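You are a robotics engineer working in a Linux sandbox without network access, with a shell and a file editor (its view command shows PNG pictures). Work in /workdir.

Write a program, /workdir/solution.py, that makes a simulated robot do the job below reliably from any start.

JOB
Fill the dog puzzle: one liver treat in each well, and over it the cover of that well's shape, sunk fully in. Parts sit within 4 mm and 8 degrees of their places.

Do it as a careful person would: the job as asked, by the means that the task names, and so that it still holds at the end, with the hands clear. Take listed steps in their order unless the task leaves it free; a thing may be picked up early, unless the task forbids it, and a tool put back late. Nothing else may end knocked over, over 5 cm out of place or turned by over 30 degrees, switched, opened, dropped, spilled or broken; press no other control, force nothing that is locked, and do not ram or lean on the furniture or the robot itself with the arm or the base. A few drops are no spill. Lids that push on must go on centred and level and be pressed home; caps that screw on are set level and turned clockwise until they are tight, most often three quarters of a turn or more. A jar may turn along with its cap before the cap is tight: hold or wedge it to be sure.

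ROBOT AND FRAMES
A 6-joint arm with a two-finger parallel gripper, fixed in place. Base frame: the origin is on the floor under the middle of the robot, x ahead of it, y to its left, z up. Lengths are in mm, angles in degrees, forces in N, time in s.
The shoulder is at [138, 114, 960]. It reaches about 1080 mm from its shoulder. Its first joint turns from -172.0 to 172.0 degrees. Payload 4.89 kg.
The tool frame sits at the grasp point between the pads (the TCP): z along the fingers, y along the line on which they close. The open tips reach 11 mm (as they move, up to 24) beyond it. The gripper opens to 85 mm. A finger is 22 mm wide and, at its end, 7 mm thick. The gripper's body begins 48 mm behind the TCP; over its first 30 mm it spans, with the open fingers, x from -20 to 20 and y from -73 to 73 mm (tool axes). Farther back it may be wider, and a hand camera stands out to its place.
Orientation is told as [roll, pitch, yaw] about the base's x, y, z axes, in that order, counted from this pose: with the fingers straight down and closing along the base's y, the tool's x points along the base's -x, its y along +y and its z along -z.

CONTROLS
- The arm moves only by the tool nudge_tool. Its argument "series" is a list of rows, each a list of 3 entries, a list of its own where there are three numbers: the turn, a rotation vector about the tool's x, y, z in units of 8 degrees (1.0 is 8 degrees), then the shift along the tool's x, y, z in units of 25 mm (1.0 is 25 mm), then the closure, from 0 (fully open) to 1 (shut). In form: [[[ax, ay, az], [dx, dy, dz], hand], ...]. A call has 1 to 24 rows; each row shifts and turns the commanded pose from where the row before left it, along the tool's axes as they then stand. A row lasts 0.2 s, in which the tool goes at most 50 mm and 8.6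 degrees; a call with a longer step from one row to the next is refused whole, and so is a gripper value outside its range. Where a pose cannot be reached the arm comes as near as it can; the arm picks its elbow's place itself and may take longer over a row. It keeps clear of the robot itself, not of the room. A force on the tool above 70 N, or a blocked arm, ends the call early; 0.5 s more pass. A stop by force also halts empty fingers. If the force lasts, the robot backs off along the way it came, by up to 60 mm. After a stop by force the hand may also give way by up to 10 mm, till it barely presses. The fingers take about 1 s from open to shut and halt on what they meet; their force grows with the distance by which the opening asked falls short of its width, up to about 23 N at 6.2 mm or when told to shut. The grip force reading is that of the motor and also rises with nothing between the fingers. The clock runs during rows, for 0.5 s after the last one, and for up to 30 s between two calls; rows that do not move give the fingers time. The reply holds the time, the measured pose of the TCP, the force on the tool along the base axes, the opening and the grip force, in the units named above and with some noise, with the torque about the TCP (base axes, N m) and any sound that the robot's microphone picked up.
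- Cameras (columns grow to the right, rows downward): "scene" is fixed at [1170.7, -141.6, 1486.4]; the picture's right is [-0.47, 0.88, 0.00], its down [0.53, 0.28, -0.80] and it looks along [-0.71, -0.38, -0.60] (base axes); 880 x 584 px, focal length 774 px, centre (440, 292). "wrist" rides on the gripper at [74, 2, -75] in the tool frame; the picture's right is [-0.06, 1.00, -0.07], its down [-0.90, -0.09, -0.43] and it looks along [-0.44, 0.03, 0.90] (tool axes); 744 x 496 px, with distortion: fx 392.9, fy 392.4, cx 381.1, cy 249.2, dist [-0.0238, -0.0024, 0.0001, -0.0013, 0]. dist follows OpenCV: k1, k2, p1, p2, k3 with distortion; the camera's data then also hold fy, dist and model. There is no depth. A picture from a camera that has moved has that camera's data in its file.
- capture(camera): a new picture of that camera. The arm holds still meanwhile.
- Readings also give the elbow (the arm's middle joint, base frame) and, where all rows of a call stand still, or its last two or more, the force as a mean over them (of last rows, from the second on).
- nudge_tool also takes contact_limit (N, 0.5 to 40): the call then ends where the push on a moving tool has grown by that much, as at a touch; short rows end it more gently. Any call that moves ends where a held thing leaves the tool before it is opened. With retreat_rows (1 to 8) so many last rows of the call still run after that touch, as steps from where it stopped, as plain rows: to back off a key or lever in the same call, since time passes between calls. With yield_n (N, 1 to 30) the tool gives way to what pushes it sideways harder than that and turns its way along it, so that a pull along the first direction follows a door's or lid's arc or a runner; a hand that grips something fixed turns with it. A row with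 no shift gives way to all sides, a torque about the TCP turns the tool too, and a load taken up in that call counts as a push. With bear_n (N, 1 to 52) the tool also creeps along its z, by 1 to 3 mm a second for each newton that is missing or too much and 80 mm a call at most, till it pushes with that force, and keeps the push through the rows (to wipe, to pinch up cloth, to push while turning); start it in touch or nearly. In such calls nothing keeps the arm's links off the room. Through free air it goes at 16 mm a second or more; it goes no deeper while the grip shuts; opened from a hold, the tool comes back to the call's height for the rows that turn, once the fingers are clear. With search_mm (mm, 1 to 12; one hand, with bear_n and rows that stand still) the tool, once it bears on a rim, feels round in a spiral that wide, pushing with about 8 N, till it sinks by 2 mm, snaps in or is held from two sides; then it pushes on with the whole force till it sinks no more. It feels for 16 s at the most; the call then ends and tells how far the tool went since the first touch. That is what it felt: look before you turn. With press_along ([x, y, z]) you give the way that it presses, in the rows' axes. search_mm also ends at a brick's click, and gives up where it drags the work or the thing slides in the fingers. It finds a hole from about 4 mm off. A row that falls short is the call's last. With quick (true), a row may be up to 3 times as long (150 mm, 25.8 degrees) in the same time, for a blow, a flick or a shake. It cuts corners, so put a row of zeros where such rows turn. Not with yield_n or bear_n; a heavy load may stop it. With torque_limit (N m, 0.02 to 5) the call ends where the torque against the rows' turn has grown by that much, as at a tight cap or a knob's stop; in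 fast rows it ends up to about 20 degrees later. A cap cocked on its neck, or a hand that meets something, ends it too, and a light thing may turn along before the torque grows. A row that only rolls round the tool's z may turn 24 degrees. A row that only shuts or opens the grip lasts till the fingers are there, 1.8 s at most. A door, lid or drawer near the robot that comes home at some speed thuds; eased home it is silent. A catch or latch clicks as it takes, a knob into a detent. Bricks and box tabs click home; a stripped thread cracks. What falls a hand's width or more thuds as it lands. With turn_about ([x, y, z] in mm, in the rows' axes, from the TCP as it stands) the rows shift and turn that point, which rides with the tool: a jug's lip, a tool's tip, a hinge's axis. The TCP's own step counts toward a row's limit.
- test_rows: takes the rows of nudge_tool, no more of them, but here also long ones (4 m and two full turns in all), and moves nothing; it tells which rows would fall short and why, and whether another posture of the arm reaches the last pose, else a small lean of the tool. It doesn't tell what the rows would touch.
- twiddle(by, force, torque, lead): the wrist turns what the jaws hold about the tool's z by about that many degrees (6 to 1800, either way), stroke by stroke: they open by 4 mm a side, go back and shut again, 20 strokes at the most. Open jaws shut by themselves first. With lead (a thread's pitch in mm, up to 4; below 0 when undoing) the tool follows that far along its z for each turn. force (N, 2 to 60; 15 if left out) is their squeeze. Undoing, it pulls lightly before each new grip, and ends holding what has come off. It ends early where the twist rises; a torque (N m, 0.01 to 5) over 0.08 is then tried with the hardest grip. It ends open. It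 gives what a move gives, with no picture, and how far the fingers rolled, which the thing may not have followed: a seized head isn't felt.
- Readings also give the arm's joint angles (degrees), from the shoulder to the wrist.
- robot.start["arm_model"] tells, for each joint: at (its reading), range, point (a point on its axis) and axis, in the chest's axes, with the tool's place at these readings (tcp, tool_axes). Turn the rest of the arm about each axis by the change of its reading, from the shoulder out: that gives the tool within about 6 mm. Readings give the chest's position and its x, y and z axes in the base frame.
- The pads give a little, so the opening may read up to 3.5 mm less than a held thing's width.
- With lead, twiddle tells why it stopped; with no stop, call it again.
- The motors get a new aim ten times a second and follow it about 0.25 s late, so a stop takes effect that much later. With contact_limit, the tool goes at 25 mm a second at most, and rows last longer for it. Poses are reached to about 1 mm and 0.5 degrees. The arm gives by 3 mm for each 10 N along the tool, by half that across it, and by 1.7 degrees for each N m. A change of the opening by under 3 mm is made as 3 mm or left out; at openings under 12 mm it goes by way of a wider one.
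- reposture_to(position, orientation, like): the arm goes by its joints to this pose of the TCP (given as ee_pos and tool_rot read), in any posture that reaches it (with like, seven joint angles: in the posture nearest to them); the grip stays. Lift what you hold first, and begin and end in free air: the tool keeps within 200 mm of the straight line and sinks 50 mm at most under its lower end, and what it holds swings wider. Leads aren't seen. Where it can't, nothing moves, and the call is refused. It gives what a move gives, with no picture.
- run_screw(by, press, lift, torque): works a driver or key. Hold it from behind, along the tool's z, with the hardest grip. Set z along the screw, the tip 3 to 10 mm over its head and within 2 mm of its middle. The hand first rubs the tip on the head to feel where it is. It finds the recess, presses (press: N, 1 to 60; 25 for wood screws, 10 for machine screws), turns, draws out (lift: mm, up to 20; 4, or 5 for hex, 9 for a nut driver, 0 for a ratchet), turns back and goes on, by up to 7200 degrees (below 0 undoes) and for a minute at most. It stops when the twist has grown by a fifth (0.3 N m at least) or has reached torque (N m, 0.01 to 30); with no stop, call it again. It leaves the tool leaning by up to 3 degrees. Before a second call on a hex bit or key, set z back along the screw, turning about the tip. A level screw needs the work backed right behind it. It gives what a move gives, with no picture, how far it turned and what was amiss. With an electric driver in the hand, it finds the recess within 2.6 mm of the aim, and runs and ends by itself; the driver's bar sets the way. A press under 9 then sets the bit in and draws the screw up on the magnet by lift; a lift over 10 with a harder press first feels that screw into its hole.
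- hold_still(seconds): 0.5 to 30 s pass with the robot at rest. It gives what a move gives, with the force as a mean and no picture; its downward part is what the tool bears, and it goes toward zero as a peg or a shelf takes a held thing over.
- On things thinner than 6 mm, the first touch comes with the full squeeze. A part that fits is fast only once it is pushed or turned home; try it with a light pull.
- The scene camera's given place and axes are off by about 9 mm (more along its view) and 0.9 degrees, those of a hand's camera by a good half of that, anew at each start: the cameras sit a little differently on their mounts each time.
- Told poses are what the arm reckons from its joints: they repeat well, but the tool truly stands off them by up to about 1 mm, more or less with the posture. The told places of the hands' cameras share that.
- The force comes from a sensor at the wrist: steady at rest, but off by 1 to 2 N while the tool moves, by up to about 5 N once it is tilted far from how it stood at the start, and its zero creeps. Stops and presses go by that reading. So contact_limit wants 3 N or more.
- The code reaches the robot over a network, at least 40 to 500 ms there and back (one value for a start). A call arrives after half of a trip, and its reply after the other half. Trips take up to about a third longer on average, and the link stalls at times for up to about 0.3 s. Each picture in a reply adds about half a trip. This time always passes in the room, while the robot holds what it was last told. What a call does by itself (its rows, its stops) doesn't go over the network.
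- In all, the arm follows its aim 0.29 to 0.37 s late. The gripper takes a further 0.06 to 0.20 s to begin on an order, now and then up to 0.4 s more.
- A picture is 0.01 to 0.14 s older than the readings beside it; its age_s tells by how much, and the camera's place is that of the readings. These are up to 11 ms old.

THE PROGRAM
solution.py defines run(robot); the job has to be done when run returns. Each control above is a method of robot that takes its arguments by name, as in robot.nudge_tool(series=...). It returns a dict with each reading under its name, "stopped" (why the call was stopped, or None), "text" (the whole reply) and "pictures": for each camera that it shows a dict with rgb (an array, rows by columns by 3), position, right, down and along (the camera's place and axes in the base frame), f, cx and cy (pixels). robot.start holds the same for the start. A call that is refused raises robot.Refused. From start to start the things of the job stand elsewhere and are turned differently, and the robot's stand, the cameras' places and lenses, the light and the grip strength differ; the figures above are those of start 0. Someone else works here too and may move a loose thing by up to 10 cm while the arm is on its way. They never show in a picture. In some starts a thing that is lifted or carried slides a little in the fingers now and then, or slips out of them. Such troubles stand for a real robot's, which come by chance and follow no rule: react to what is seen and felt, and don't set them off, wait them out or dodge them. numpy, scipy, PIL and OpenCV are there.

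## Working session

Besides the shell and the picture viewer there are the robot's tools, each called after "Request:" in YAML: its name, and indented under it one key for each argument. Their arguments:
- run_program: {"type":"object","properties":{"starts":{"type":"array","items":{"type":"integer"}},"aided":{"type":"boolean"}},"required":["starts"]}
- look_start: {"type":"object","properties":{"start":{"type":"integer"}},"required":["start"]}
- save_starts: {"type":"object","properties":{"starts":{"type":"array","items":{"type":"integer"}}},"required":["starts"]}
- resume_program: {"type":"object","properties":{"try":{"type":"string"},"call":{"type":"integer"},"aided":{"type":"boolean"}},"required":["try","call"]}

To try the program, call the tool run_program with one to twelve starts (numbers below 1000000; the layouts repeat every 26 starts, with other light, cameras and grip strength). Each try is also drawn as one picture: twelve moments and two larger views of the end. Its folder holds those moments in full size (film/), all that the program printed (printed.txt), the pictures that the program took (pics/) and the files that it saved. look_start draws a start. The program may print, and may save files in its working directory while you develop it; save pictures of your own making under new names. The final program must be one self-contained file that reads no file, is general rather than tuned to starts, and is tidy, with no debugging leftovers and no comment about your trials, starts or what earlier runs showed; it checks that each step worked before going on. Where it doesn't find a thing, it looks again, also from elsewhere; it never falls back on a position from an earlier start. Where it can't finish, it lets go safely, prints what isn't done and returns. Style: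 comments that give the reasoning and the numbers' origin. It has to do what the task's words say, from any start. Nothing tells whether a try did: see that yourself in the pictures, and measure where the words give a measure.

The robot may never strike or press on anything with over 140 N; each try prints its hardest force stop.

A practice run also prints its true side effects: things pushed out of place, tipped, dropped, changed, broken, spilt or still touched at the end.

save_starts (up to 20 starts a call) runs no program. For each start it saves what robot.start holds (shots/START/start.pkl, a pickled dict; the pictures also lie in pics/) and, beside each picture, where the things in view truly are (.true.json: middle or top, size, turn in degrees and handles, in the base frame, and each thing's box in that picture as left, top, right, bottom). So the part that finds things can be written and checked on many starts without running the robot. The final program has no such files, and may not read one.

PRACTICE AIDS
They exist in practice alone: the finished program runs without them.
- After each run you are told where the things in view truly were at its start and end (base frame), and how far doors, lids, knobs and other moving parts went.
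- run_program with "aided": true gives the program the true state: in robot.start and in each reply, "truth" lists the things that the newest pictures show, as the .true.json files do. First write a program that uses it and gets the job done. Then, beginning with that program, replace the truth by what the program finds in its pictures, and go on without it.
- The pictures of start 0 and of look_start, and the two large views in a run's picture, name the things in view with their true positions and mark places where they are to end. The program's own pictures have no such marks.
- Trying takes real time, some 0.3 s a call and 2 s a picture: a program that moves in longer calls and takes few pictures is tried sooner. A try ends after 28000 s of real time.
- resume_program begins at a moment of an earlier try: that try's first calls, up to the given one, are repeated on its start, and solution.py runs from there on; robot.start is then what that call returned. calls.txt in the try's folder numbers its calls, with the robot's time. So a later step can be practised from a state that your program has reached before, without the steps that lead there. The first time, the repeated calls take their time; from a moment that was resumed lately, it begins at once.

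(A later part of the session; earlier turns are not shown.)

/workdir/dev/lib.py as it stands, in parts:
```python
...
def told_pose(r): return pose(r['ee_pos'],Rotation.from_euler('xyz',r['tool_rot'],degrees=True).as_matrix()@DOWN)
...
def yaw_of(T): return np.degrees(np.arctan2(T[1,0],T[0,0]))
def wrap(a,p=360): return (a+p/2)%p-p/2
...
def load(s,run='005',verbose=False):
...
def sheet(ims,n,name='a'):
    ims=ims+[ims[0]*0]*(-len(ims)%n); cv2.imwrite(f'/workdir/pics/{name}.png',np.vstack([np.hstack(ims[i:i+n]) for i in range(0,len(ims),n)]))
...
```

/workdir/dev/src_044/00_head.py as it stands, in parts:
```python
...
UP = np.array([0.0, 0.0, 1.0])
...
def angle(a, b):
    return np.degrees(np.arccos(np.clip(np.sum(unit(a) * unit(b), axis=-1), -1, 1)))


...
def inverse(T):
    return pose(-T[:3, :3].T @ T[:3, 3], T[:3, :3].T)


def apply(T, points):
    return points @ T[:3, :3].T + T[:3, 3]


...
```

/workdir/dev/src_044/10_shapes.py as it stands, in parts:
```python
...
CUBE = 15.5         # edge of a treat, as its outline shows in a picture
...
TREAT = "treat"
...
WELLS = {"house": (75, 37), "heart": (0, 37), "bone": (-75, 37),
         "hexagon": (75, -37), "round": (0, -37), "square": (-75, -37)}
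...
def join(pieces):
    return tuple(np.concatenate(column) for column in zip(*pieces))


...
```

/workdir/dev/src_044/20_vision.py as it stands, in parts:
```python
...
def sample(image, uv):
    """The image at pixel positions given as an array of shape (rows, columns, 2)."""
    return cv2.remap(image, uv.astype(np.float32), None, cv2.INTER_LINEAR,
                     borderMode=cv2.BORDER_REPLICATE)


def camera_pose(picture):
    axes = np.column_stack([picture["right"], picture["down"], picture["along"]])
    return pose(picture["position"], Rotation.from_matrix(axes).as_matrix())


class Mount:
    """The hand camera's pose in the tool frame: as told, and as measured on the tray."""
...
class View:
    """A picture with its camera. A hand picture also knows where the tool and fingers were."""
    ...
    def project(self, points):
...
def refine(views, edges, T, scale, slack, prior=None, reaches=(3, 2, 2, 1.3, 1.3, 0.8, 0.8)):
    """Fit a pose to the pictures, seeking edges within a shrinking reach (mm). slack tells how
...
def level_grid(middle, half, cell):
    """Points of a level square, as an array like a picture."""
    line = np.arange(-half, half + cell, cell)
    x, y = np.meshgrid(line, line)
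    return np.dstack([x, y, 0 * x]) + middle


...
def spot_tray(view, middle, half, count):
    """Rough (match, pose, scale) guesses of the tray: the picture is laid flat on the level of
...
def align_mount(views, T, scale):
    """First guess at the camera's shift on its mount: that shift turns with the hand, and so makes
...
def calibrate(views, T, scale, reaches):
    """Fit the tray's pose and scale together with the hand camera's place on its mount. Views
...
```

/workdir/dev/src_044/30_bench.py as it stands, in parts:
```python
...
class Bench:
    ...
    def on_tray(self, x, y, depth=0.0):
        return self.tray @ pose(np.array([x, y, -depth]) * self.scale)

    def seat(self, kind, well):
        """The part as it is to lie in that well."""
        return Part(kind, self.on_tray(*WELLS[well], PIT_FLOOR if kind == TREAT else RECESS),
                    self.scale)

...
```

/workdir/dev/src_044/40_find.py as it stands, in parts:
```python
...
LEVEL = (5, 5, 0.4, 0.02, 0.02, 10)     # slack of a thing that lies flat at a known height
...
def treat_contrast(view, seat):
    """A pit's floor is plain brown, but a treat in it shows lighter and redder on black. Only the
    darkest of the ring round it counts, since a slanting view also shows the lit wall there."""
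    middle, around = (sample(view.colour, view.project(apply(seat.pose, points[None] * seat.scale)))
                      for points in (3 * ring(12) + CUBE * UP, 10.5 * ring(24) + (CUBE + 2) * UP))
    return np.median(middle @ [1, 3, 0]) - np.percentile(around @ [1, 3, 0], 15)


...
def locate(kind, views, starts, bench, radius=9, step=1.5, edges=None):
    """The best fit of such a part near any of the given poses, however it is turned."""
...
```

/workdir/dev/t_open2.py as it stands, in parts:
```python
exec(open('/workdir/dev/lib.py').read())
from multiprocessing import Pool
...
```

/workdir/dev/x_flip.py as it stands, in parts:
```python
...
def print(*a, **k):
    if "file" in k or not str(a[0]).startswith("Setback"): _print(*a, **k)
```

Request:
run_program:
  starts: [23,24,25]

```text
start 23: the program ran to its end; ended at 602 s after 245 calls; force stops 0; side effects: none; picture: runs/047_start23/film.png
truly, at the start (base frame, mm): dog puzzle middle [708.0, -525.0, 782.0], turned -168.0 degrees; liver treat middle [814.0, -394.0, 773.0], turned -117.0 degrees; liver treat middle [652.0, -338.0, 762.0], turned -30.0 degrees; liver treat middle [710.0, -354.0, 773.0], turned -2.0 degrees; liver treat middle [650.0, -408.0, 773.0], turned 162.0 degrees; liver treat middle [454.0, -539.0, 773.0], turned -33.0 degrees; liver treat middle [567.0, -423.0, 773.0], turned -77.0 degrees; bone cover middle [447.0, -360.0, 775.0], turned 101.0 degrees; heart cover middle [911.0, -467.0, 780.0], turned 78.0 degrees; house cover middle [574.0, -672.0, 769.0], turned -25.0 degrees; square cover middle [492.0, -494.0, 780.0], turned 4.0 degrees; round cover middle [956.0, -526.0, 780.0], turned -114.0 degrees; hexagon cover middle [919.0, -294.0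, 769.0], turned 125.0 degrees; orange half middle [310.0, -512.0, 781.0], turned -46.0 degrees; fruit plate middle [299.0, -550.0, 764.0], turned -46.0 degrees; orange half middle [261.0, -560.0, 781.0], turned -46.0 degrees
truly, at the end (base frame, mm): dog puzzle middle [708.0, -525.0, 782.0], turned -168.0 degrees; bone cover middle [790.0, -547.0, 805.0], turned 12.0 degrees; heart cover middle [715.0, -559.0, 805.0], turned -169.0 degrees; house cover middle [642.0, -580.0, 805.0], turned -168.0 degrees; square cover middle [775.0, -474.0, 805.0], turned 12.0 degrees; round cover middle [701.0, -489.0, 805.0], turned -118.0 degrees; hexagon cover middle [627.0, -504.0, 805.0], turned 71.0 degrees; orange half middle [310.0, -512.0, 781.0], turned -46.0 degrees; fruit plate middle [299.0, -550.0, 764.0], turned -46.0 degrees; orange half middle [261.0, -560.0, 781.0], turned -46.0 degrees; orange half middle [327.0, -579.0, 781.0], turned -46.0 degrees
truly, parts that move: wire bail turns from 0 (shut) to 115 (open) degrees: 0 at the start, 0 to 0 on the way, 0 at the end
Done: each well holds a treat and is closed by its cover.

start 24: the program ran to its end; ended at 504 s after 249 calls; force stops 0; side effects: none; picture: runs/047_start24/film.png
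truly, at the start (base frame, mm): dog puzzle middle [549.0, -653.0, 792.0], turned -169.0 degrees; liver treat middle [684.0, -517.0, 784.0], turned -142.0 degrees; liver treat middle [545.0, -504.0, 784.0], turned 70.0 degrees; liver treat middle [520.0, -466.0, 771.0], turned 79.0 degrees; liver treat middle [363.0, -681.0, 784.0], turned 97.0 degrees; liver treat middle [429.0, -482.0, 771.0], turned 21.0 degrees; liver treat middle [292.0, -609.0, 771.0], turned -111.0 degrees; bone cover middle [342.0, -520.0, 791.0], turned -110.0 degrees; heart cover middle [726.0, -402.0, 778.0], turned 135.0 degrees; house cover middle [395.0, -808.0, 778.0], turned -68.0 degrees; round cover middle [312.0, -673.0, 785.0], turned 171.0 degrees; hexagon cover middle [825.0, -521.0, 778.0], turned 24.0 degrees; orange half middle [115.0, -692.0, 791.0], turned -78.0 degrees; walnut middle [-169.0, -754.0, 786.0], turned 133.0 degrees; cup of rice middle [19.0, -819.0, 789.0], turned -67.0 degrees; orange half middle [181.0, -678.0, 791.0], turned -77.0 degrees
truly, at the end (base frame, mm): dog puzzle middle [549.0, -653.0, 792.0], turned -169.0 degrees; bone cover middle [630.0, -675.0, 816.0], turned -169.0 degrees; heart cover middle [556.0, -688.0, 816.0], turned -170.0 degrees; house cover middle [483.0, -708.0, 816.0], turned -169.0 degrees; square cover middle [617.0, -602.0, 816.0], turned 101.0 degrees; round cover middle [542.0, -617.0, 816.0], turned -167.0 degrees; hexagon cover middle [467.0, -632.0, 816.0], turned 11.0 degrees; orange half middle [115.0, -692.0, 791.0], turned -78.0 degrees; walnut middle [-169.0, -754.0, 786.0], turned 133.0 degrees; cup of rice middle [19.0, -819.0, 789.0], turned -67.0 degrees; orange half middle [181.0, -678.0, 791.0], turned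 -77.0 degrees; fruit plate middle [152.0, -705.0, 774.0], turned -78.0 degrees; nut bowl middle [-186.0, -770.0, 784.0], turned -77.0 degrees; walnut middle [-208.0, -763.0, 786.0], turned -107.0 degrees; walnut middle [-180.0, -793.0, 786.0], turned 13.0 degrees; orange half middle [161.0, -743.0, 791.0], turned -78.0 degrees
truly, parts that move: wire bail turns from 0 (shut) to 115 (open) degrees: 0 at the start, 0 to 0 on the way, 0 at the end
Done: each well holds a treat and is closed by its cover.

start 25: the program ran to its end; ended at 539 s after 245 calls; force stops 0; side effects: none; picture: runs/047_start25/film.png
truly, at the start (base frame, mm): dog puzzle middle [632.0, -586.0, 793.0], turned -177.0 degrees; liver treat middle [782.0, -417.0, 785.0], turned -140.0 degrees; liver treat middle [478.0, -448.0, 773.0], turned -28.0 degrees; liver treat middle [537.0, -449.0, 773.0], turned 104.0 degrees; liver treat middle [486.0, -586.0, 785.0], turned -160.0 degrees; liver treat middle [642.0, -455.0, 785.0], turned 9.0 degrees; liver treat middle [615.0, -447.0, 785.0], turned 135.0 degrees; bone cover middle [407.0, -516.0, 791.0], turned -128.0 degrees; heart cover middle [820.0, -516.0, 791.0], turned -88.0 degrees; house cover middle [638.0, -739.0, 780.0], turned 153.0 degrees; square cover middle [858.0, -619.0, 791.0], turned 106.0 degrees; round cover middle [372.0, -614.0, 787.0], turned -41.0 degrees; hexagon cover middle [730.0, -356.0, 780.0], turned -160.0 degrees
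truly, at the end (base frame, mm): dog puzzle middle [632.0, -586.0, 793.0], turned -177.0 degrees; bone cover middle [709.0, -619.0, 816.0], turned -177.0 degrees; heart cover middle [634.0, -621.0, 816.0], turned -177.0 degrees; house cover middle [560.0, -630.0, 816.0], turned -177.0 degrees; square cover middle [705.0, -546.0, 816.0], turned 94.0 degrees; round cover middle [630.0, -550.0, 816.0], turned -2.0 degrees; hexagon cover middle [557.0, -553.0, 816.0], turned -177.0 degrees
truly, parts that move: wire bail turns from 0 (shut) to 115 (open) degrees: 0 at the start, 0 to 0 on the way, 0 at the end
Done: each well holds a treat and is closed by its cover.
```

View /workdir/runs/046_start22/film.png

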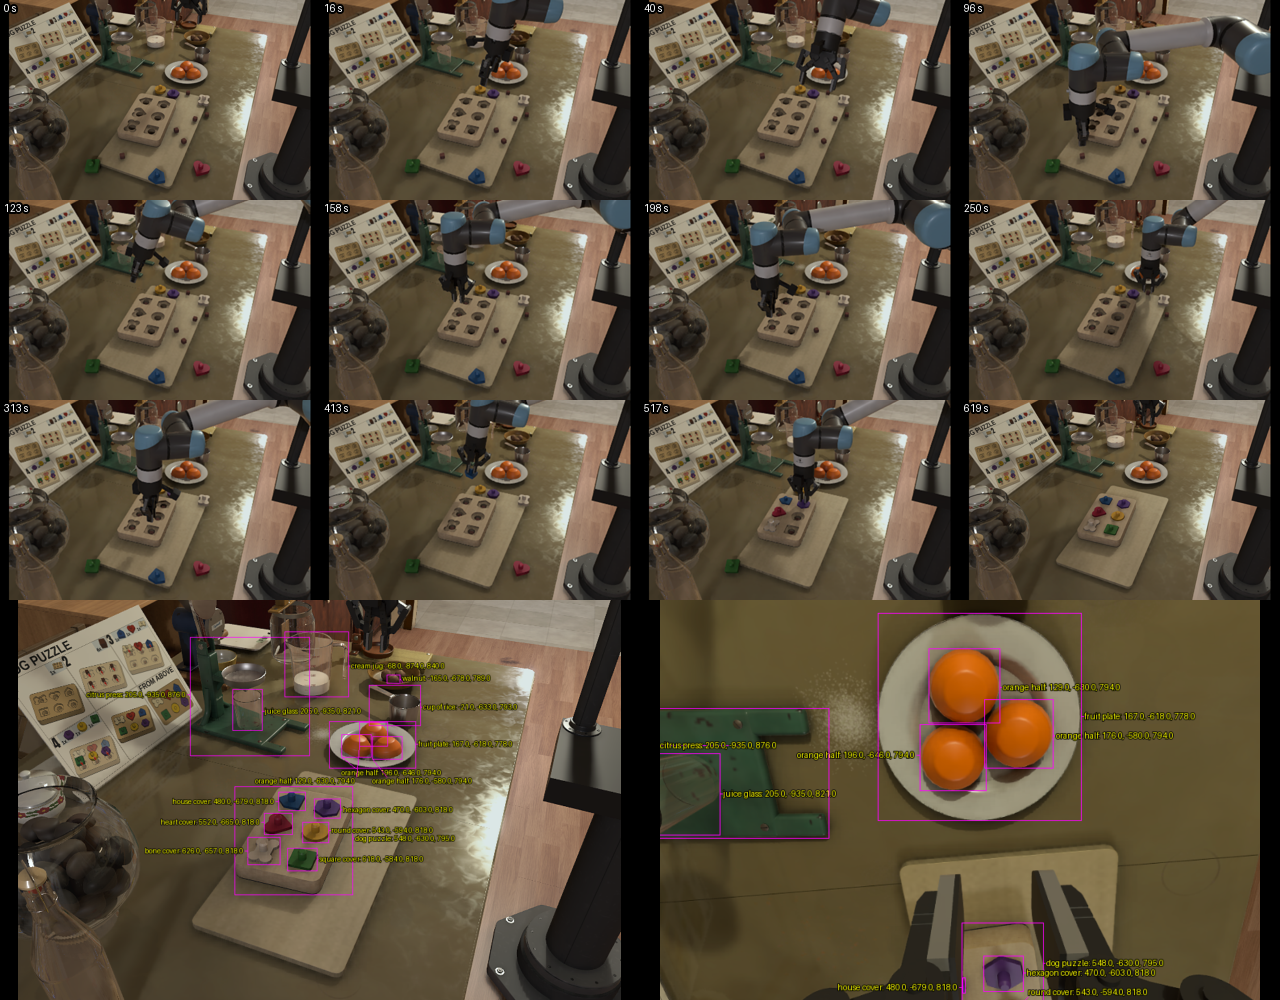

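Request:
run_program:
  starts: [3003,3017,3021,3026,3028]

```text
start 3003: the program ran to its end; ended at 653 s after 325 calls; force stops 0; side effects: none; picture: runs/048_start3003/film.png
truly, at the start (base frame, mm): dog puzzle middle [438.0, -710.0, 791.0], turned 175.0 degrees; liver treat middle [707.0, -703.0, 771.0], turned -91.0 degrees; liver treat middle [505.0, -576.0, 783.0], turned -141.0 degrees; liver treat middle [355.0, -529.0, 783.0], turned 161.0 degrees; liver treat middle [183.0, -720.0, 771.0], turned -119.0 degrees; liver treat middle [450.0, -525.0, 783.0], turned -21.0 degrees; liver treat middle [333.0, -496.0, 771.0], turned 7.0 degrees; bone cover middle [177.0, -533.0, 779.0], turned 80.0 degrees; heart cover middle [582.0, -491.0, 779.0], turned 81.0 degrees; house cover middle [410.0, -819.0, 779.0], turned 97.0 degrees; square cover middle [595.0, -787.0, 790.0], turned 148.0 degrees; round cover middle [254.0, -618.0, 790.0], turned -21.0 degrees; hexagon cover middle [711.0, -615.0, 779.0], turned 93.0 degrees; orange half middle [54.0, -666.0, 789.0], turned -106.0 degrees; orange half middle [-9.0, -648.0, 789.0], turned -106.0 degrees; fruit plate middle [17.0, -675.0, 774.0], turned -106.0 degrees
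truly, at the end (base frame, mm): dog puzzle middle [438.0, -710.0, 791.0], turned 175.0 degrees; bone cover middle [510.0, -755.0, 815.0], turned 175.0 degrees; heart cover middle [435.0, -745.0, 815.0], turned 174.0 degrees; house cover middle [359.0, -744.0, 815.0], turned 175.0 degrees; square cover middle [517.0, -679.0, 815.0], turned 174.0 degrees; round cover middle [441.0, -672.0, 815.0], turned -6.0 degrees; hexagon cover middle [366.0, -665.0, 815.0], turned -125.0 degrees; orange half middle [54.0, -666.0, 789.0], turned -106.0 degrees; orange half middle [-9.0, -648.0, 789.0], turned -106.0 degrees; fruit plate middle [17.0, -675.0, 774.0], turned -106.0 degrees; orange half middle [7.0, -712.0, 789.0], turned -106.0 degrees; treat board middle [443.0, -657.0, 769.0], turned 175.0 degrees
truly, parts that move: wire bail turns from 0 (shut) to 115 (open) degrees: 0 at the start, 0 to 0 on the way, 0 at the end
Setback: the fingers missed the treat.
Setback: the well can't be reached with this grip.
Done: each well holds a treat and is closed by its cover.

start 3017: the program ran to its end; ended at 556 s after 292 calls; force stops 0; side effects: none; picture: runs/048_start3017/film.png
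truly, at the start (base frame, mm): dog puzzle middle [665.0, -589.0, 789.0], turned -171.0 degrees; liver treat middle [836.0, -469.0, 781.0], turned 139.0 degrees; liver treat middle [578.0, -430.0, 769.0], turned -175.0 degrees; liver treat middle [647.0, -480.0, 781.0], turned -179.0 degrees; liver treat middle [403.0, -643.0, 781.0], turned 124.0 degrees; liver treat middle [554.0, -456.0, 781.0], turned 16.0 degrees; liver treat middle [697.0, -422.0, 769.0], turned -9.0 degrees; bone cover middle [401.0, -418.0, 776.0], turned -44.0 degrees; heart cover middle [922.0, -429.0, 776.0], turned 110.0 degrees; house cover middle [462.0, -738.0, 782.0], turned -179.0 degrees; square cover middle [432.0, -556.0, 788.0], turned 116.0 degrees; round cover middle [878.0, -682.0, 788.0], turned -88.0 degrees; hexagon cover middle [763.0, -393.0, 776.0], turned -56.0 degrees; orange half middle [263.0, -570.0, 787.0], turned -32.0 degrees; orange half middle [228.0, -627.0, 787.0], turned -32.0 degrees; orange half middle [295.0, -629.0, 787.0], turned -32.0 degrees
truly, at the end (base frame, mm): dog puzzle middle [665.0, -590.0, 789.0], turned -171.0 degrees; bone cover middle [745.0, -615.0, 813.0], turned 9.0 degrees; heart cover middle [671.0, -624.0, 813.0], turned -172.0 degrees; house cover middle [598.0, -642.0, 813.0], turned -171.0 degrees; square cover middle [734.0, -542.0, 813.0], turned 99.0 degrees; round cover middle [660.0, -554.0, 813.0], turned -89.0 degrees; hexagon cover middle [585.0, -566.0, 813.0], turned -51.0 degrees; orange half middle [263.0, -570.0, 787.0], turned -32.0 degrees; orange half middle [228.0, -627.0, 787.0], turned -32.0 degrees; orange half middle [295.0, -629.0, 787.0], turned -32.0 degrees; fruit plate middle [262.0, -609.0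, 771.0], turned -32.0 degrees; cup of rice middle [64.0, -716.0, 787.0], turned -75.0 degrees
truly, parts that move: wire bail turns from 0 (shut) to 115 (open) degrees: 0 at the start, 0 to 0 on the way, 0 at the end
Setback: the fingers missed the treat.
Done: each well holds a treat and is closed by its cover.

start 3021: the program ran to its end; ended at 494 s after 260 calls; force stops 0; side effects: none; picture: runs/048_start3021/film.png
truly, at the start (base frame, mm): dog puzzle middle [328.0, -823.0, 786.0], turned 167.0 degrees; liver treat middle [462.0, -691.0, 766.0], turned 101.0 degrees; liver treat middle [346.0, -671.0, 766.0], turned 7.0 degrees; liver treat middle [387.0, -722.0, 778.0], turned -111.0 degrees; liver treat middle [234.0, -686.0, 778.0], turned 134.0 degrees; liver treat middle [205.0, -741.0, 778.0], turned -138.0 degrees; liver treat middle [256.0, -635.0, 766.0], turned -59.0 degrees; bone cover middle [137.0, -661.0, 785.0], turned -21.0 degrees; heart cover middle [88.0, -750.0, 785.0], turned -102.0 degrees; house cover middle [75.0, -898.0, 780.0], turned -53.0 degrees; square cover middle [527.0, -940.0, 785.0], turned -28.0 degrees; round cover middle [566.0, -787.0, 785.0], turned 71.0 degrees; hexagon cover middle [594.0, -697.0, 772.0], turned 91.0 degrees; cup of rice middle [-278.0, -801.0, 784.0], turned -86.0 degrees; walnut middle [-423.0, -724.0, 780.0], turned 126.0 degrees; walnut middle [-439.0, -760.0, 780.0], turned 6.0 degrees
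truly, at the end (base frame, mm): dog puzzle middle [328.0, -823.0, 786.0], turned 167.0 degrees; bone cover middle [388.0, -874.0, 808.0], turned -13.0 degrees; heart cover middle [320.0, -855.0, 808.0], turned 167.0 degrees; house cover middle [251.0, -843.0, 808.0], turned 167.0 degrees; square cover middle [405.0, -805.0, 808.0], turned -12.0 degrees; round cover middle [336.0, -789.0, 808.0], turned 50.0 degrees; hexagon cover middle [268.0, -773.0, 808.0], turned 48.0 degrees; orange half middle [-88.0, -771.0, 784.0], turned -147.0 degrees; orange half middle [-59.0, -712.0, 784.0], turned -147.0 degrees; orange half middle [-23.0, -767.0, 784.0], turned -146.0 degrees; fruit plate middle [-56.0, -750.0, 768.0], turned -147.0 degrees; cup of rice middle [-278.0, -801.0, 784.0], turned -86.0 degrees; citrus press lever middle [-112.0, -1177.0, 1084.0], turned to 100.0 degrees (shut -6.0, open 100.0)
truly, parts that move: wire bail turns from 0 (shut) to 115 (open) degrees: 0 at the start, 0 to 0 on the way, 0 at the end; citrus press lever turns from -6 (shut) to 100 (open) degrees: 100 at the start, 100 to 100 on the way, 100 at the end
Setback: the well can't be reached with this grip.
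Done: each well holds a treat and is closed by its cover.

start 3026: the program ran to its end; ended at 586 s after 292 calls; force stops 0; side effects: none; picture: runs/048_start3026/film.png
truly, at the start (base frame, mm): dog puzzle middle [589.0, -512.0, 779.0], turned 177.0 degrees; liver treat middle [847.0, -333.0, 759.0], turned 133.0 degrees; liver treat middle [630.0, -380.0, 771.0], turned 180.0 degrees; liver treat middle [611.0, -408.0, 771.0], turned 79.0 degrees; liver treat middle [558.0, -387.0, 771.0], turned -2.0 degrees; liver treat middle [508.0, -357.0, 759.0], turned 169.0 degrees; liver treat middle [477.0, -406.0, 771.0], turned -106.0 degrees; bone cover middle [383.0, -445.0, 777.0], turned 170.0 degrees; heart cover middle [826.0, -457.0, 777.0], turned 103.0 degrees; house cover middle [416.0, -606.0, 777.0], turned -176.0 degrees; square cover middle [866.0, -564.0, 772.0], turned 146.0 degrees; round cover middle [431.0, -511.0, 777.0], turned -98.0 degrees; hexagon cover middle [710.0, -313.0, 772.0], turned 91.0 degrees
truly, at the end (base frame, mm): dog puzzle middle [590.0, -512.0, 779.0], turned 177.0 degrees; bone cover middle [659.0, -552.0, 801.0], turned 177.0 degrees; heart cover middle [589.0, -546.0, 801.0], turned 177.0 degrees; house cover middle [517.0, -547.0, 801.0], turned 178.0 degrees; square cover middle [662.0, -480.0, 801.0], turned 176.0 degrees; round cover middle [592.0, -477.0, 801.0], turned -84.0 degrees; hexagon cover middle [521.0, -473.0, 801.0], turned 57.0 degrees
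truly, parts that move: wire bail turns from 0 (shut) to 115 (open) degrees: 0 at the start, 0 to 0 on the way, 0 at the end
Setback: the fingers missed the treat.
Done: each well holds a treat and is closed by its cover.

start 3028: the program ran to its end; ended at 523 s after 253 calls; force stops 0; side effects: none; picture: runs/048_start3028/film.png
truly, at the start (base frame, mm): dog puzzle middle [465.0, -685.0, 796.0], turned 173.0 degrees; liver treat middle [731.0, -553.0, 776.0], turned -150.0 degrees; liver treat middle [477.0, -521.0, 776.0], turned -174.0 degrees; liver treat middle [479.0, -587.0, 788.0], turned 96.0 degrees; liver treat middle [433.0, -572.0, 788.0], turned -177.0 degrees; liver treat middle [417.0, -513.0, 776.0], turned -106.0 degrees; liver treat middle [337.0, -513.0, 776.0], turned -55.0 degrees; bone cover middle [243.0, -502.0, 790.0], turned -107.0 degrees; heart cover middle [738.0, -679.0, 782.0], turned -154.0 degrees; house cover middle [322.0, -824.0, 782.0], turned -68.0 degrees; square cover middle [698.0, -792.0, 795.0], turned 95.0 degrees; round cover middle [276.0, -626.0, 795.0], turned 86.0 degrees; hexagon cover middle [663.0, -522.0, 782.0], turned -150.0 degrees; orange half middle [24.0, -653.0, 794.0], turned -84.0 degrees; orange half middle [90.0, -646.0, 794.0], turned -84.0 degrees; fruit plate middle [59.0, -669.0, 778.0], turned -84.0 degrees
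truly, at the end (base frame, mm): dog puzzle middle [465.0, -685.0, 796.0], turned 173.0 degrees; bone cover middle [533.0, -729.0, 819.0], turned -7.0 degrees; heart cover middle [461.0, -718.0, 819.0], turned 172.0 degrees; house cover middle [390.0, -715.0, 819.0], turned 171.0 degrees; square cover middle [542.0, -659.0, 819.0], turned 84.0 degrees; round cover middle [470.0, -649.0, 819.0], turned 106.0 degrees; hexagon cover middle [399.0, -641.0, 819.0], turned 173.0 degrees; orange half middle [24.0, -653.0, 794.0], turned -84.0 degrees; orange half middle [90.0, -646.0, 794.0], turned -84.0 degrees; fruit plate middle [59.0, -669.0, 778.0], turned -84.0 degrees; orange half middle [63.0, -707.0, 794.0], turned -84.0 degrees; cup of rice middle [-135.0, -677.0, 794.0], turned -107.0 degrees
truly, parts that move: wire bail turns from 0 (shut) to 115 (open) degrees: 0 at the start, 0 to 0 on the way, 0 at the end
Done: each well holds a treat and is closed by its cover.
```

```bash
cd /workdir; cat dev/lib.py | head -50; ls runs/046_start19 runs/046_start19/pics | head -30; ls runs/046_start19/pics | wc -l; cat runs/046_start19/pics/$(ls runs/046_start19/pics | grep wrist.json | sed -n 3p); head -12 runs/046_start19/calls.txt | cut -c1-200
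```

```text
import os,glob,pickle,json,time,sys
os.environ['OMP_NUM_THREADS']='1';os.environ['OPENBLAS_NUM_THREADS']='1'
for f in sorted(glob.glob('/workdir/src/[0-8]*.py')): exec(compile(open(f).read(),f,'exec'))
exec(open('/workdir/src/90_debug.py').read()); fmt=_fmt
def told_pose(r): return pose(r['ee_pos'],Rotation.from_euler('xyz',r['tool_rot'],degrees=True).as_matrix()@DOWN)
np.set_printoptions(suppress=True,linewidth=200,precision=2)
def yaw_of(T): return np.degrees(np.arctan2(T[1,0],T[0,0]))
def wrap(a,p=360): return (a+p/2)%p-p/2
def draw(pic,view,items,centre=None,half=100,out=400):
    im=np.ascontiguousarray(np.clip(pic['rgb'][...,::-1]*1.4,0,255).astype(np.uint8))
    if centre is None: k=1;o=np.zeros(2)
    else:
        k=out/(2*half);o=view.project(centre)-half
        im=cv2.warpAffine(im,np.array([[k,0,-k*o[0]],[0,k,-k*o[1]]]),(out,out),flags=cv2.INTER_CUBIC)
    for e,T,s in items:
        _,uv,_=view.outline(e,T,s)
        for p,ok in zip((uv-o)*k,view.shows(uv)): cv2.circle(im,tuple(np.rint(p*8).astype(int).tolist()),8,(255,255,0) if ok else (0,0,255),-1,cv2.LINE_AA,3)
    return im
def load(s,run='005',verbose=False):
    d=pickle.load(open(f'/workdir/shots/{s}/start.pkl','rb'))
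    L=[l for l in pickle.load(open(f'/workdir/runs/{run}_start{s}/log.pkl','rb')) if 'wrist' in l['pictures']]
    m=Mount(inverse(told_pose(d))@camera_pose(d['pictures']['wrist']))
    t=json.load(open(f'/workdir/shots/{s}/pics/000_scene.true.json'))['things']
    c=np.array(t[0]['centre']); c[2]=805
    v=View(L[0]['pictures']['wrist'],m)
    mt,T,sc=spot_tray(v,c,200,1)[0]
    V=[v]; T,sc=calibrate(V,T,sc,(8,6,4,3,2)); ag=[]
    for l in L:
        if l['tag']=='p':
            v=View(l['pictures']['wrist'],m); V.append(v)
            T,sc=calibrate(V,T,sc,(16,16,12,8,8,5,3) if len(V)<5 else (8,5,3))
    T,sc=calibrate(V,T,sc,(3,2,2,2))
    if verbose: print(s,round(mt,2),(T[:3,3]-[*t[0]['centre'][:2],t[0]['foot_top_z'][1]]),round(wrap(yaw_of(T)-t[0]['yaw']),2),round(sc*240-t[0]['size'][0],2),np.array([agreement([v],tray_edges,T,sc) for v in V]),(inverse(m.told)@m.true)[:3,3],turn_of((inverse(m.told)@m.true)[:3,:3]))
    return d,L,m,T,sc,t
def loadrun(name):
    K=pickle.load(open(f'/workdir/runs/{name}/keep.pkl','rb')); c=[k for k in K if k['tag']=='cal'][-1]
    m=Mount.__new__(Mount); m.__dict__.update(c.get('mount',c)); P={k['n']:k for k in K if k['tag']=='pic'}
    def get(n):
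        p=dict(P[n]['pic']); p['rgb']=cv2.imdecode(p['rgb'],-1); return p,View(p,m,P[n]['opening'])
    b=Bench(np.array([60,0,960.])); b.tray=c['tray']; b.scale=c['scale']
    c0=[k for k in K if k['tag']=='cal'][0]; b.wood=np.median([get(n)[1].colour_at(apply(b.tray,b.scale*(TRAY.points-8*TRAY.normals))) for n in range(c0['n']-5,c0['n']+1)],0)
    return K,b,get
def sheet(ims,n,name='a'):
    ims=ims+[ims[0]*0]*(-len(ims)%n); cv2.imwrite(f'/workdir/pics/{name}.png',np.vstack([np.hstack(ims[i:i+n]) for i in range(0,len(ims),n)]))
def recal(K,b,get):
    c=[k for k in K if k['tag']=='cal']; k=[k for k in K if k['tag']=='survey'][0]
    if len(c)>1: return
    c=c[0]; old=c['tray']
    b.tray,b.scale=calibrate([get(n)[1] for n in list(range(c['n']-5,c['n']+1))+list(range(k['n']-5,k['n']+1))],c['tray'],b.scale,(6,4,3,2,2))
    for q in K:
runs/046_start19:
calls.txt
film
film.png
pics
printed.txt
solution.py

runs/046_start19/pics:
000_scene.json
000_scene.png
000_wrist.json
000_wrist.png
001_scene.json
001_scene.png
004_wrist.json
004_wrist.png
006_wrist.json
006_wrist.png
009_wrist.json
009_wrist.png
013_wrist.json
013_wrist.png
016_wrist.json
016_wrist.png
018_wrist.json
018_wrist.png
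022_wrist.json
022_wrist.png
025_wrist.json
160
{"position": [368.3, -681.5, 1078.0], "right": [-0.0243, 0.9862, 0.1634], "down": [0.9142, -0.0442, 0.4026], "along": [0.4044, 0.1592, -0.9007], "f": 425.2, "cx": 391.3, "cy": 244.4, "fy": 424.5, "dist": [0.0084, 0.0009, -0.0007, 0.0006, 0], "model": "radial", "age_s": 0.027}1 0.1 s capture
2 5.3 s nudge_tool
3 5.5 s capture
4 9.9 s nudge_tool
5 10.1 s capture
6 14.6 s nudge_tool
7 14.8 s capture
8 20.7 s nudge_tool
9 22.1 s nudge_tool
10 22.3 s capture
11 25.8 s nudge_tool
12 26.0 s capture
```

```bash
cd /workdir/dev && cat > t_final.py <<'EOF'
# last straight look into each open pit of unaided runs, laid flat in the tray's frame
exec(open('/workdir/dev/lib.py').read())
from multiprocessing import Pool
def pic(f):
    p=json.load(open(f)); p={k:(np.array(v) if isinstance(v,list) else v) for k,v in p.items()}
    p['rgb']=np.ascontiguousarray(cv2.imread(f[:-4]+'png')[...,::-1]); return p
TR={19:(440,-634),20:(632,329),21:(742,-409),22:(548,-630),23:(708,-525),24:(549,-653),25:(632,-586),3003:(438,-710),3017:(665,-589),3021:(328,-823),3026:(589,-512),3028:(465,-685)}
def one(s):
    d=glob.glob(f'/workdir/runs/04[678]_start{s}')[0]
    F=sorted(glob.glob(d+'/pics/*_wrist.json'),key=lambda f:int(os.path.basename(f).split('_')[0])); P=[pic(f) for f in F]
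    st=pickle.load(open(f'/workdir/shots/{s}/start.pkl','rb'))
    m=Mount(told_pose(st),st['pictures']['wrist'])
    V=[View(p,m) for p in P[1:13]]
    _,T,sc=spot_tray(V[0],np.array([*TR[s],805.]),250,1)[0]
    T,sc=calibrate(V[:1],T,sc,(8,6,4,3,2)); T=align_mount(V[:6],T,sc)
    T,sc=calibrate(V[:6],T,sc,(10,8,6,4,3,2,2,2)); T,sc=calibrate(V,T,sc,(6,4,3,2,2))
    b=Bench(np.array([60,0,960.])); b.tray,b.scale=T,sc
    ray=m.true[:3,:3].T@m.ray(np.degrees(np.arcsin(33/185))); row=[];res=[]
    for w in WELLS:
        b.tray=T; c=b.on_tray(*WELLS[w])[:3,3]; last=None
        for p in P[13:]:
            C=camera_pose(p)@inverse(m.told)@m.true
            if angle(C[:3,:3]@ray,c-C[:3,3])<1.2 and np.linalg.norm(c-C[:3,3])>175: last=p
        v=View(last,m,17); b.tray=refine([v],tray_edges,T,sc,LEVEL); seat=b.seat(TREAT,w)
        g=apply(seat.pose,level_grid(CUBE*sc*UP,20,.25)[::-1]); im=sample(last['rgb'][...,::-1].copy(),v.project(g)).astype(float)
        im=(255*np.clip(im/np.percentile(im[45:-45,45:-45],99)*.8,0,1)**.7).astype(np.uint8)
        f=locate(TREAT,[v],[seat.pose],b,radius=4,step=1.0); off=inverse(seat.pose)@f.pose
        r=(np.hypot(*off[:2,3]),wrap(yaw_of(off),90),f.match,treat_contrast(v,seat)); res.append(r)
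        cv2.putText(im,f'{s} {w[:3]}',(3,12),0,.42,(0,0,0),1,cv2.LINE_AA); cv2.putText(im,'%.1fmm %.0fdeg'%r[:2],(3,155),0,.42,(0,0,0),1,cv2.LINE_AA); row.append(im)
    return s,row,res
ims=[]
with Pool(2) as p:
    for s,row,res in p.imap(one,TR): ims+=row; print(s,' | '.join('%.1f %3.0f m%.2f c%.1f'%r for r in res),flush=True)
sheet(ims[:36],6,'a'); sheet(ims[36:],6,'b')
EOF
echo ok
```

```text
ok
```

Request:
save_starts:
  starts: [19,20,21,22,23,24,25,3003,3017,3021,3026,3028]

```text
shots/19: start.pkl, pics/000_scene.true.json, pics/000_wrist.true.json
shots/20: start.pkl, pics/000_scene.true.json, pics/000_wrist.true.json
shots/21: start.pkl, pics/000_scene.true.json, pics/000_wrist.true.json
shots/22: start.pkl, pics/000_scene.true.json, pics/000_wrist.true.json
shots/23: start.pkl, pics/000_scene.true.json, pics/000_wrist.true.json
shots/24: start.pkl, pics/000_scene.true.json, pics/000_wrist.true.json
shots/25: start.pkl, pics/000_scene.true.json, pics/000_wrist.true.json
shots/3003: start.pkl, pics/000_scene.true.json, pics/000_wrist.true.json
shots/3017: start.pkl, pics/000_scene.true.json, pics/000_wrist.true.json
shots/3021: start.pkl, pics/000_scene.true.json, pics/000_wrist.true.json
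shots/3026: start.pkl, pics/000_scene.true.json, pics/000_wrist.true.json
shots/3028: start.pkl, pics/000_scene.true.json, pics/000_wrist.true.json
```

```bash
cd /workdir/dev && timeout 550 python3 t_final.py
```

```text
19 1.1   2 m0.71 c2.6 | 0.2  -0 m0.69 c2.5 | 1.4  -0 m0.64 c2.7 | 0.7  -2 m0.76 c2.6 | 1.3  -1 m0.80 c2.5 | 0.7   2 m0.73 c2.8
20 2.2   5 m0.74 c2.0 | 1.2  -4 m0.88 c1.9 | 1.2  11 m0.85 c1.9 | 0.8   0 m0.88 c1.9 | 1.0 -10 m0.88 c1.9 | 1.2  -4 m0.92 c1.9
21 1.3   9 m0.81 c2.4 | 0.5  -0 m0.66 c2.4 | 0.5   0 m0.63 c2.4 | 1.3  10 m0.85 c2.6 | 0.3  -1 m0.83 c2.6 | 0.5   0 m0.86 c2.5
22 0.8   0 m0.68 c2.0 | 1.3   3 m0.78 c2.0 | 1.1   1 m0.80 c2.0 | 0.7   5 m0.86 c2.1 | 2.0 -15 m0.81 c2.0 | 0.4   1 m0.82 c2.0
23 2.0   1 m0.89 c2.0 | 1.3   5 m0.89 c2.1 | 0.8   1 m0.91 c2.0 | 0.2  -4 m0.89 c2.1 | 1.0  -1 m0.86 c2.1 | 0.8  -0 m0.88 c2.1
24 1.7   5 m0.83 c1.7 | 1.2  -1 m0.85 c2.0 | 1.7  -3 m0.81 c1.8 | 0.7   0 m0.87 c2.0 | 0.7 -12 m0.88 c1.9 | 0.8   1 m0.81 c1.9
25 1.1  -1 m0.62 c2.2 | 0.7   0 m0.62 c2.5 | 0.5   1 m0.83 c2.2 | 0.4  -1 m0.85 c2.5 | 1.0   3 m0.85 c2.3 | 1.0   3 m0.73 c2.4
3003 2.5  -7 m0.47 c2.1 | 0.4   2 m0.55 c2.5 | 0.4  -4 m0.57 c2.4 | 1.1  -6 m0.76 c2.5 | 0.2   1 m0.67 c2.6 | 0.4   1 m0.74 c2.6
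3017 1.0   9 m0.92 c1.8 | 0.8   3 m0.89 c2.0 | 0.5   1 m0.91 c1.9 | 1.8  -4 m0.87 c1.9 | 0.7   1 m0.90 c1.9 | 0.7   8 m0.92 c2.0
3021 0.1   0 m0.64 c2.1 | 1.8   4 m0.60 c2.1 | 1.3  -2 m0.89 c2.1 | 0.4  -1 m0.85 c2.2 | 0.7   0 m0.82 c2.1 | 0.7   0 m0.82 c2.0
3026 0.4  -1 m0.64 c1.9 | 0.5  -3 m0.86 c2.0 | 1.4  -1 m0.90 c1.9 | 0.7   0 m0.86 c1.9 | 0.3  -1 m0.87 c2.1 | 0.6  -1 m0.90 c1.8
3028 1.2  -8 m0.89 c1.7 | 1.0   7 m0.72 c1.7 | 0.8  -0 m0.87 c1.8 | 1.0   1 m0.84 c1.7 | 1.9  -1 m0.71 c1.8 | 1.8  -6 m0.82 c1.7
```

View /workdir/pics/a.png

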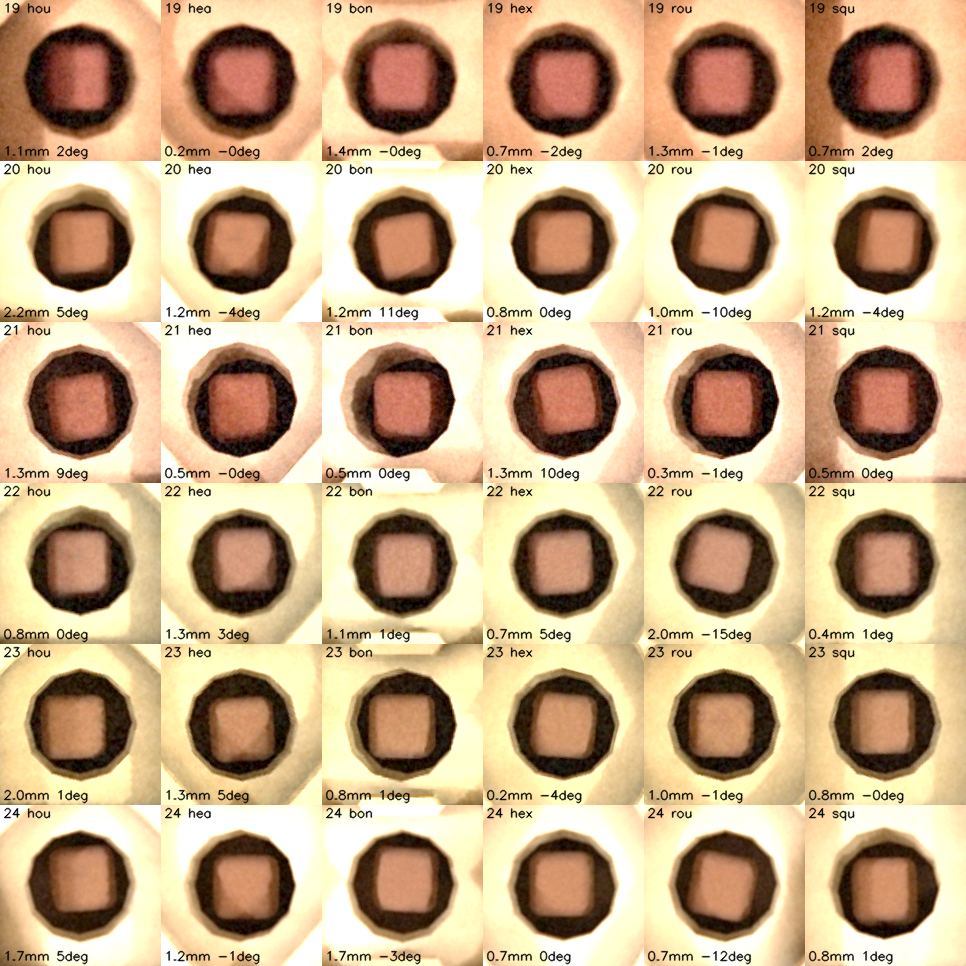

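View /workdir/pics/b.png

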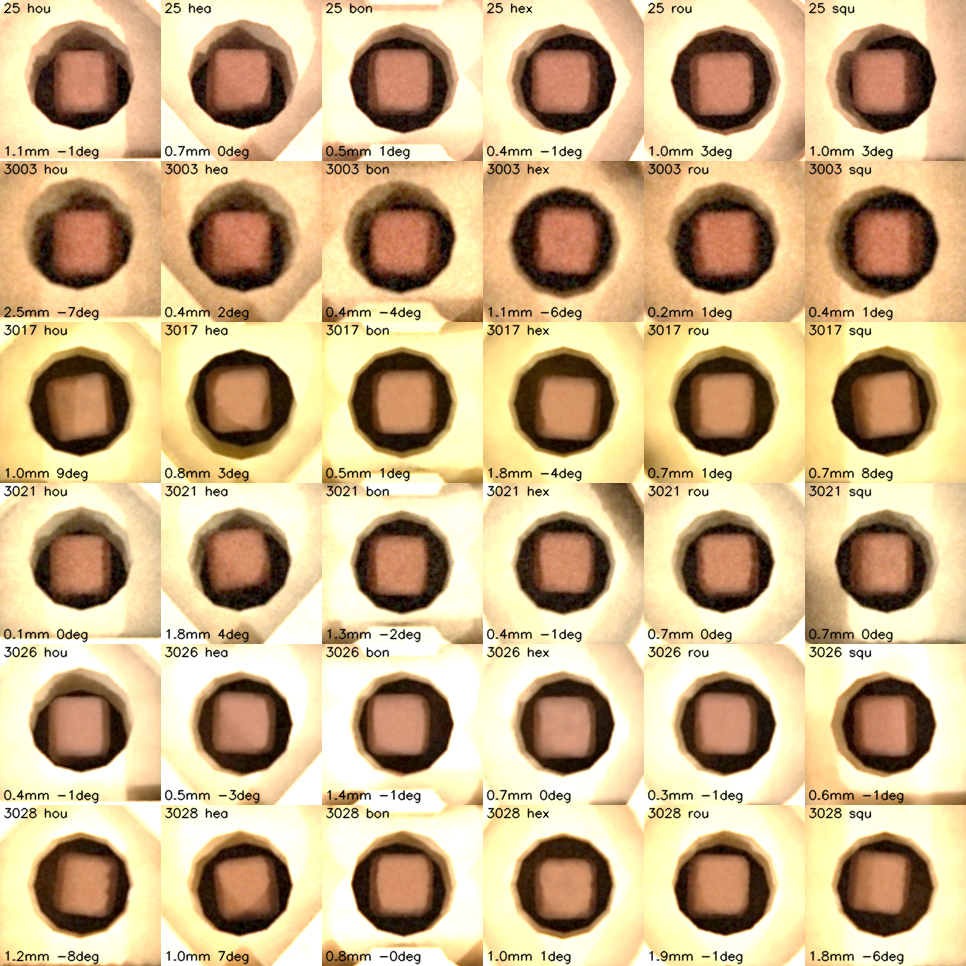

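View /workdir/start0/pics/000_scene.png

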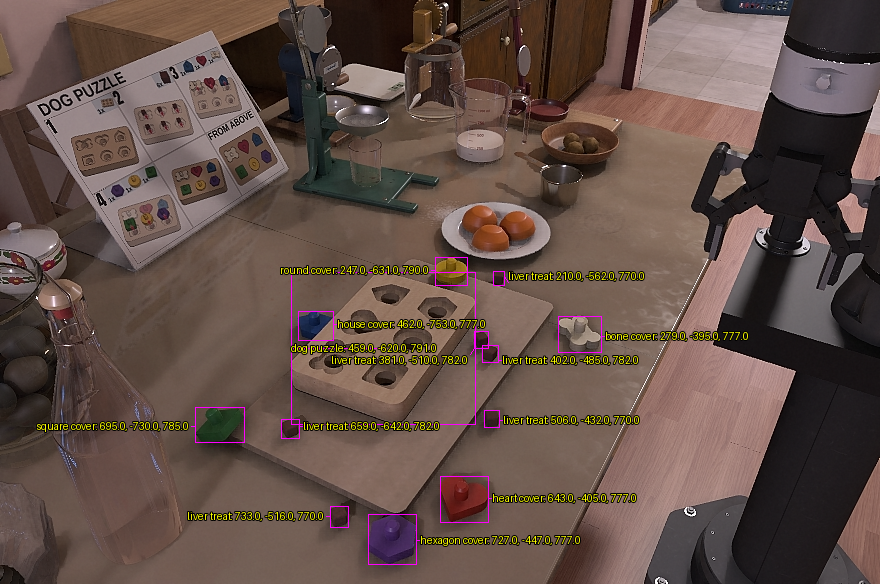

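```bash
cd /workdir && python3 -c "
import json
d=json.load(open('shots/20/pics/000_scene.true.json'))
print(d.keys())
for k in d:
    if k!='things': print(k,d[k])
for t in d['things'][:9]: print(t)
"; cat start0/pics/000_scene.json
```

```text
dict_keys(['time_s', 'things'])
time_s 0.0
{'name': 'dog puzzle', 'centre': [632.0, 329.0, 796.0], 'size': [238.0, 159.0, 33.0], 'yaw': -68.0, 'tilt': 0, 'foot_top_z': [780.0, 812.0], 'box': [347, 278, 507, 431]}
{'name': 'liver treat', 'centre': [405.0, 508.0, 776.0], 'size': [16.0, 16.0, 16.0], 'yaw': -58.0, 'tilt': 0, 'foot_top_z': [768.0, 784.0], 'box': [496, 529, 512, 549]}
{'name': 'liver treat', 'centre': [467.0, 262.0, 776.0], 'size': [16.0, 16.0, 16.0], 'yaw': 11.0, 'tilt': 0, 'foot_top_z': [768.0, 784.0], 'box': [559, 373, 575, 390]}
{'name': 'liver treat', 'centre': [644.0, 628.0, 776.0], 'size': [16.0, 16.0, 16.0], 'yaw': 70.0, 'tilt': 0, 'foot_top_z': [768.0, 784.0], 'box': [251, 492, 270, 514]}
{'name': 'liver treat', 'centre': [472.0, 227.0, 776.0], 'size': [16.0, 16.0, 16.0], 'yaw': -9.0, 'tilt': 0, 'foot_top_z': [768.0, 784.0], 'box': [568, 357, 584, 374]}
{'name': 'liver treat', 'centre': [506.0, 225.0, 787.0], 'size': [16.0, 16.0, 16.0], 'yaw': 20.0, 'tilt': 0, 'foot_top_z': [780.0, 795.0], 'box': [549, 340, 563, 356]}
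{'name': 'liver treat', 'centre': [616.0, 82.0, 776.0], 'size': [16.0, 16.0, 16.0], 'yaw': 111.0, 'tilt': 0, 'foot_top_z': [768.0, 784.0], 'box': [533, 268, 545, 281]}
{'name': 'bone cover', 'centre': [463.0, 102.0, 783.0], 'size': [60.0, 44.0, 30.0], 'yaw': -163.0, 'tilt': 0, 'foot_top_z': [768.0, 798.0], 'box': [602, 304, 648, 336]}
{'name': 'heart cover', 'centre': [557.0, 580.0, 794.0], 'size': [54.0, 50.0, 30.0], 'yaw': 28.0, 'tilt': 0, 'foot_top_z': [780.0, 809.0], 'box': [320, 485, 371, 533]}
{"position": [1170.7, -141.6, 1486.4], "right": [-0.4693, 0.8831, 0.0], "down": [0.5299, 0.2816, -0.8], "along": [-0.7064, -0.3754, -0.6001], "f": 774.3, "cx": 440.0, "cy": 292.0, "age_s": 0.119}
```

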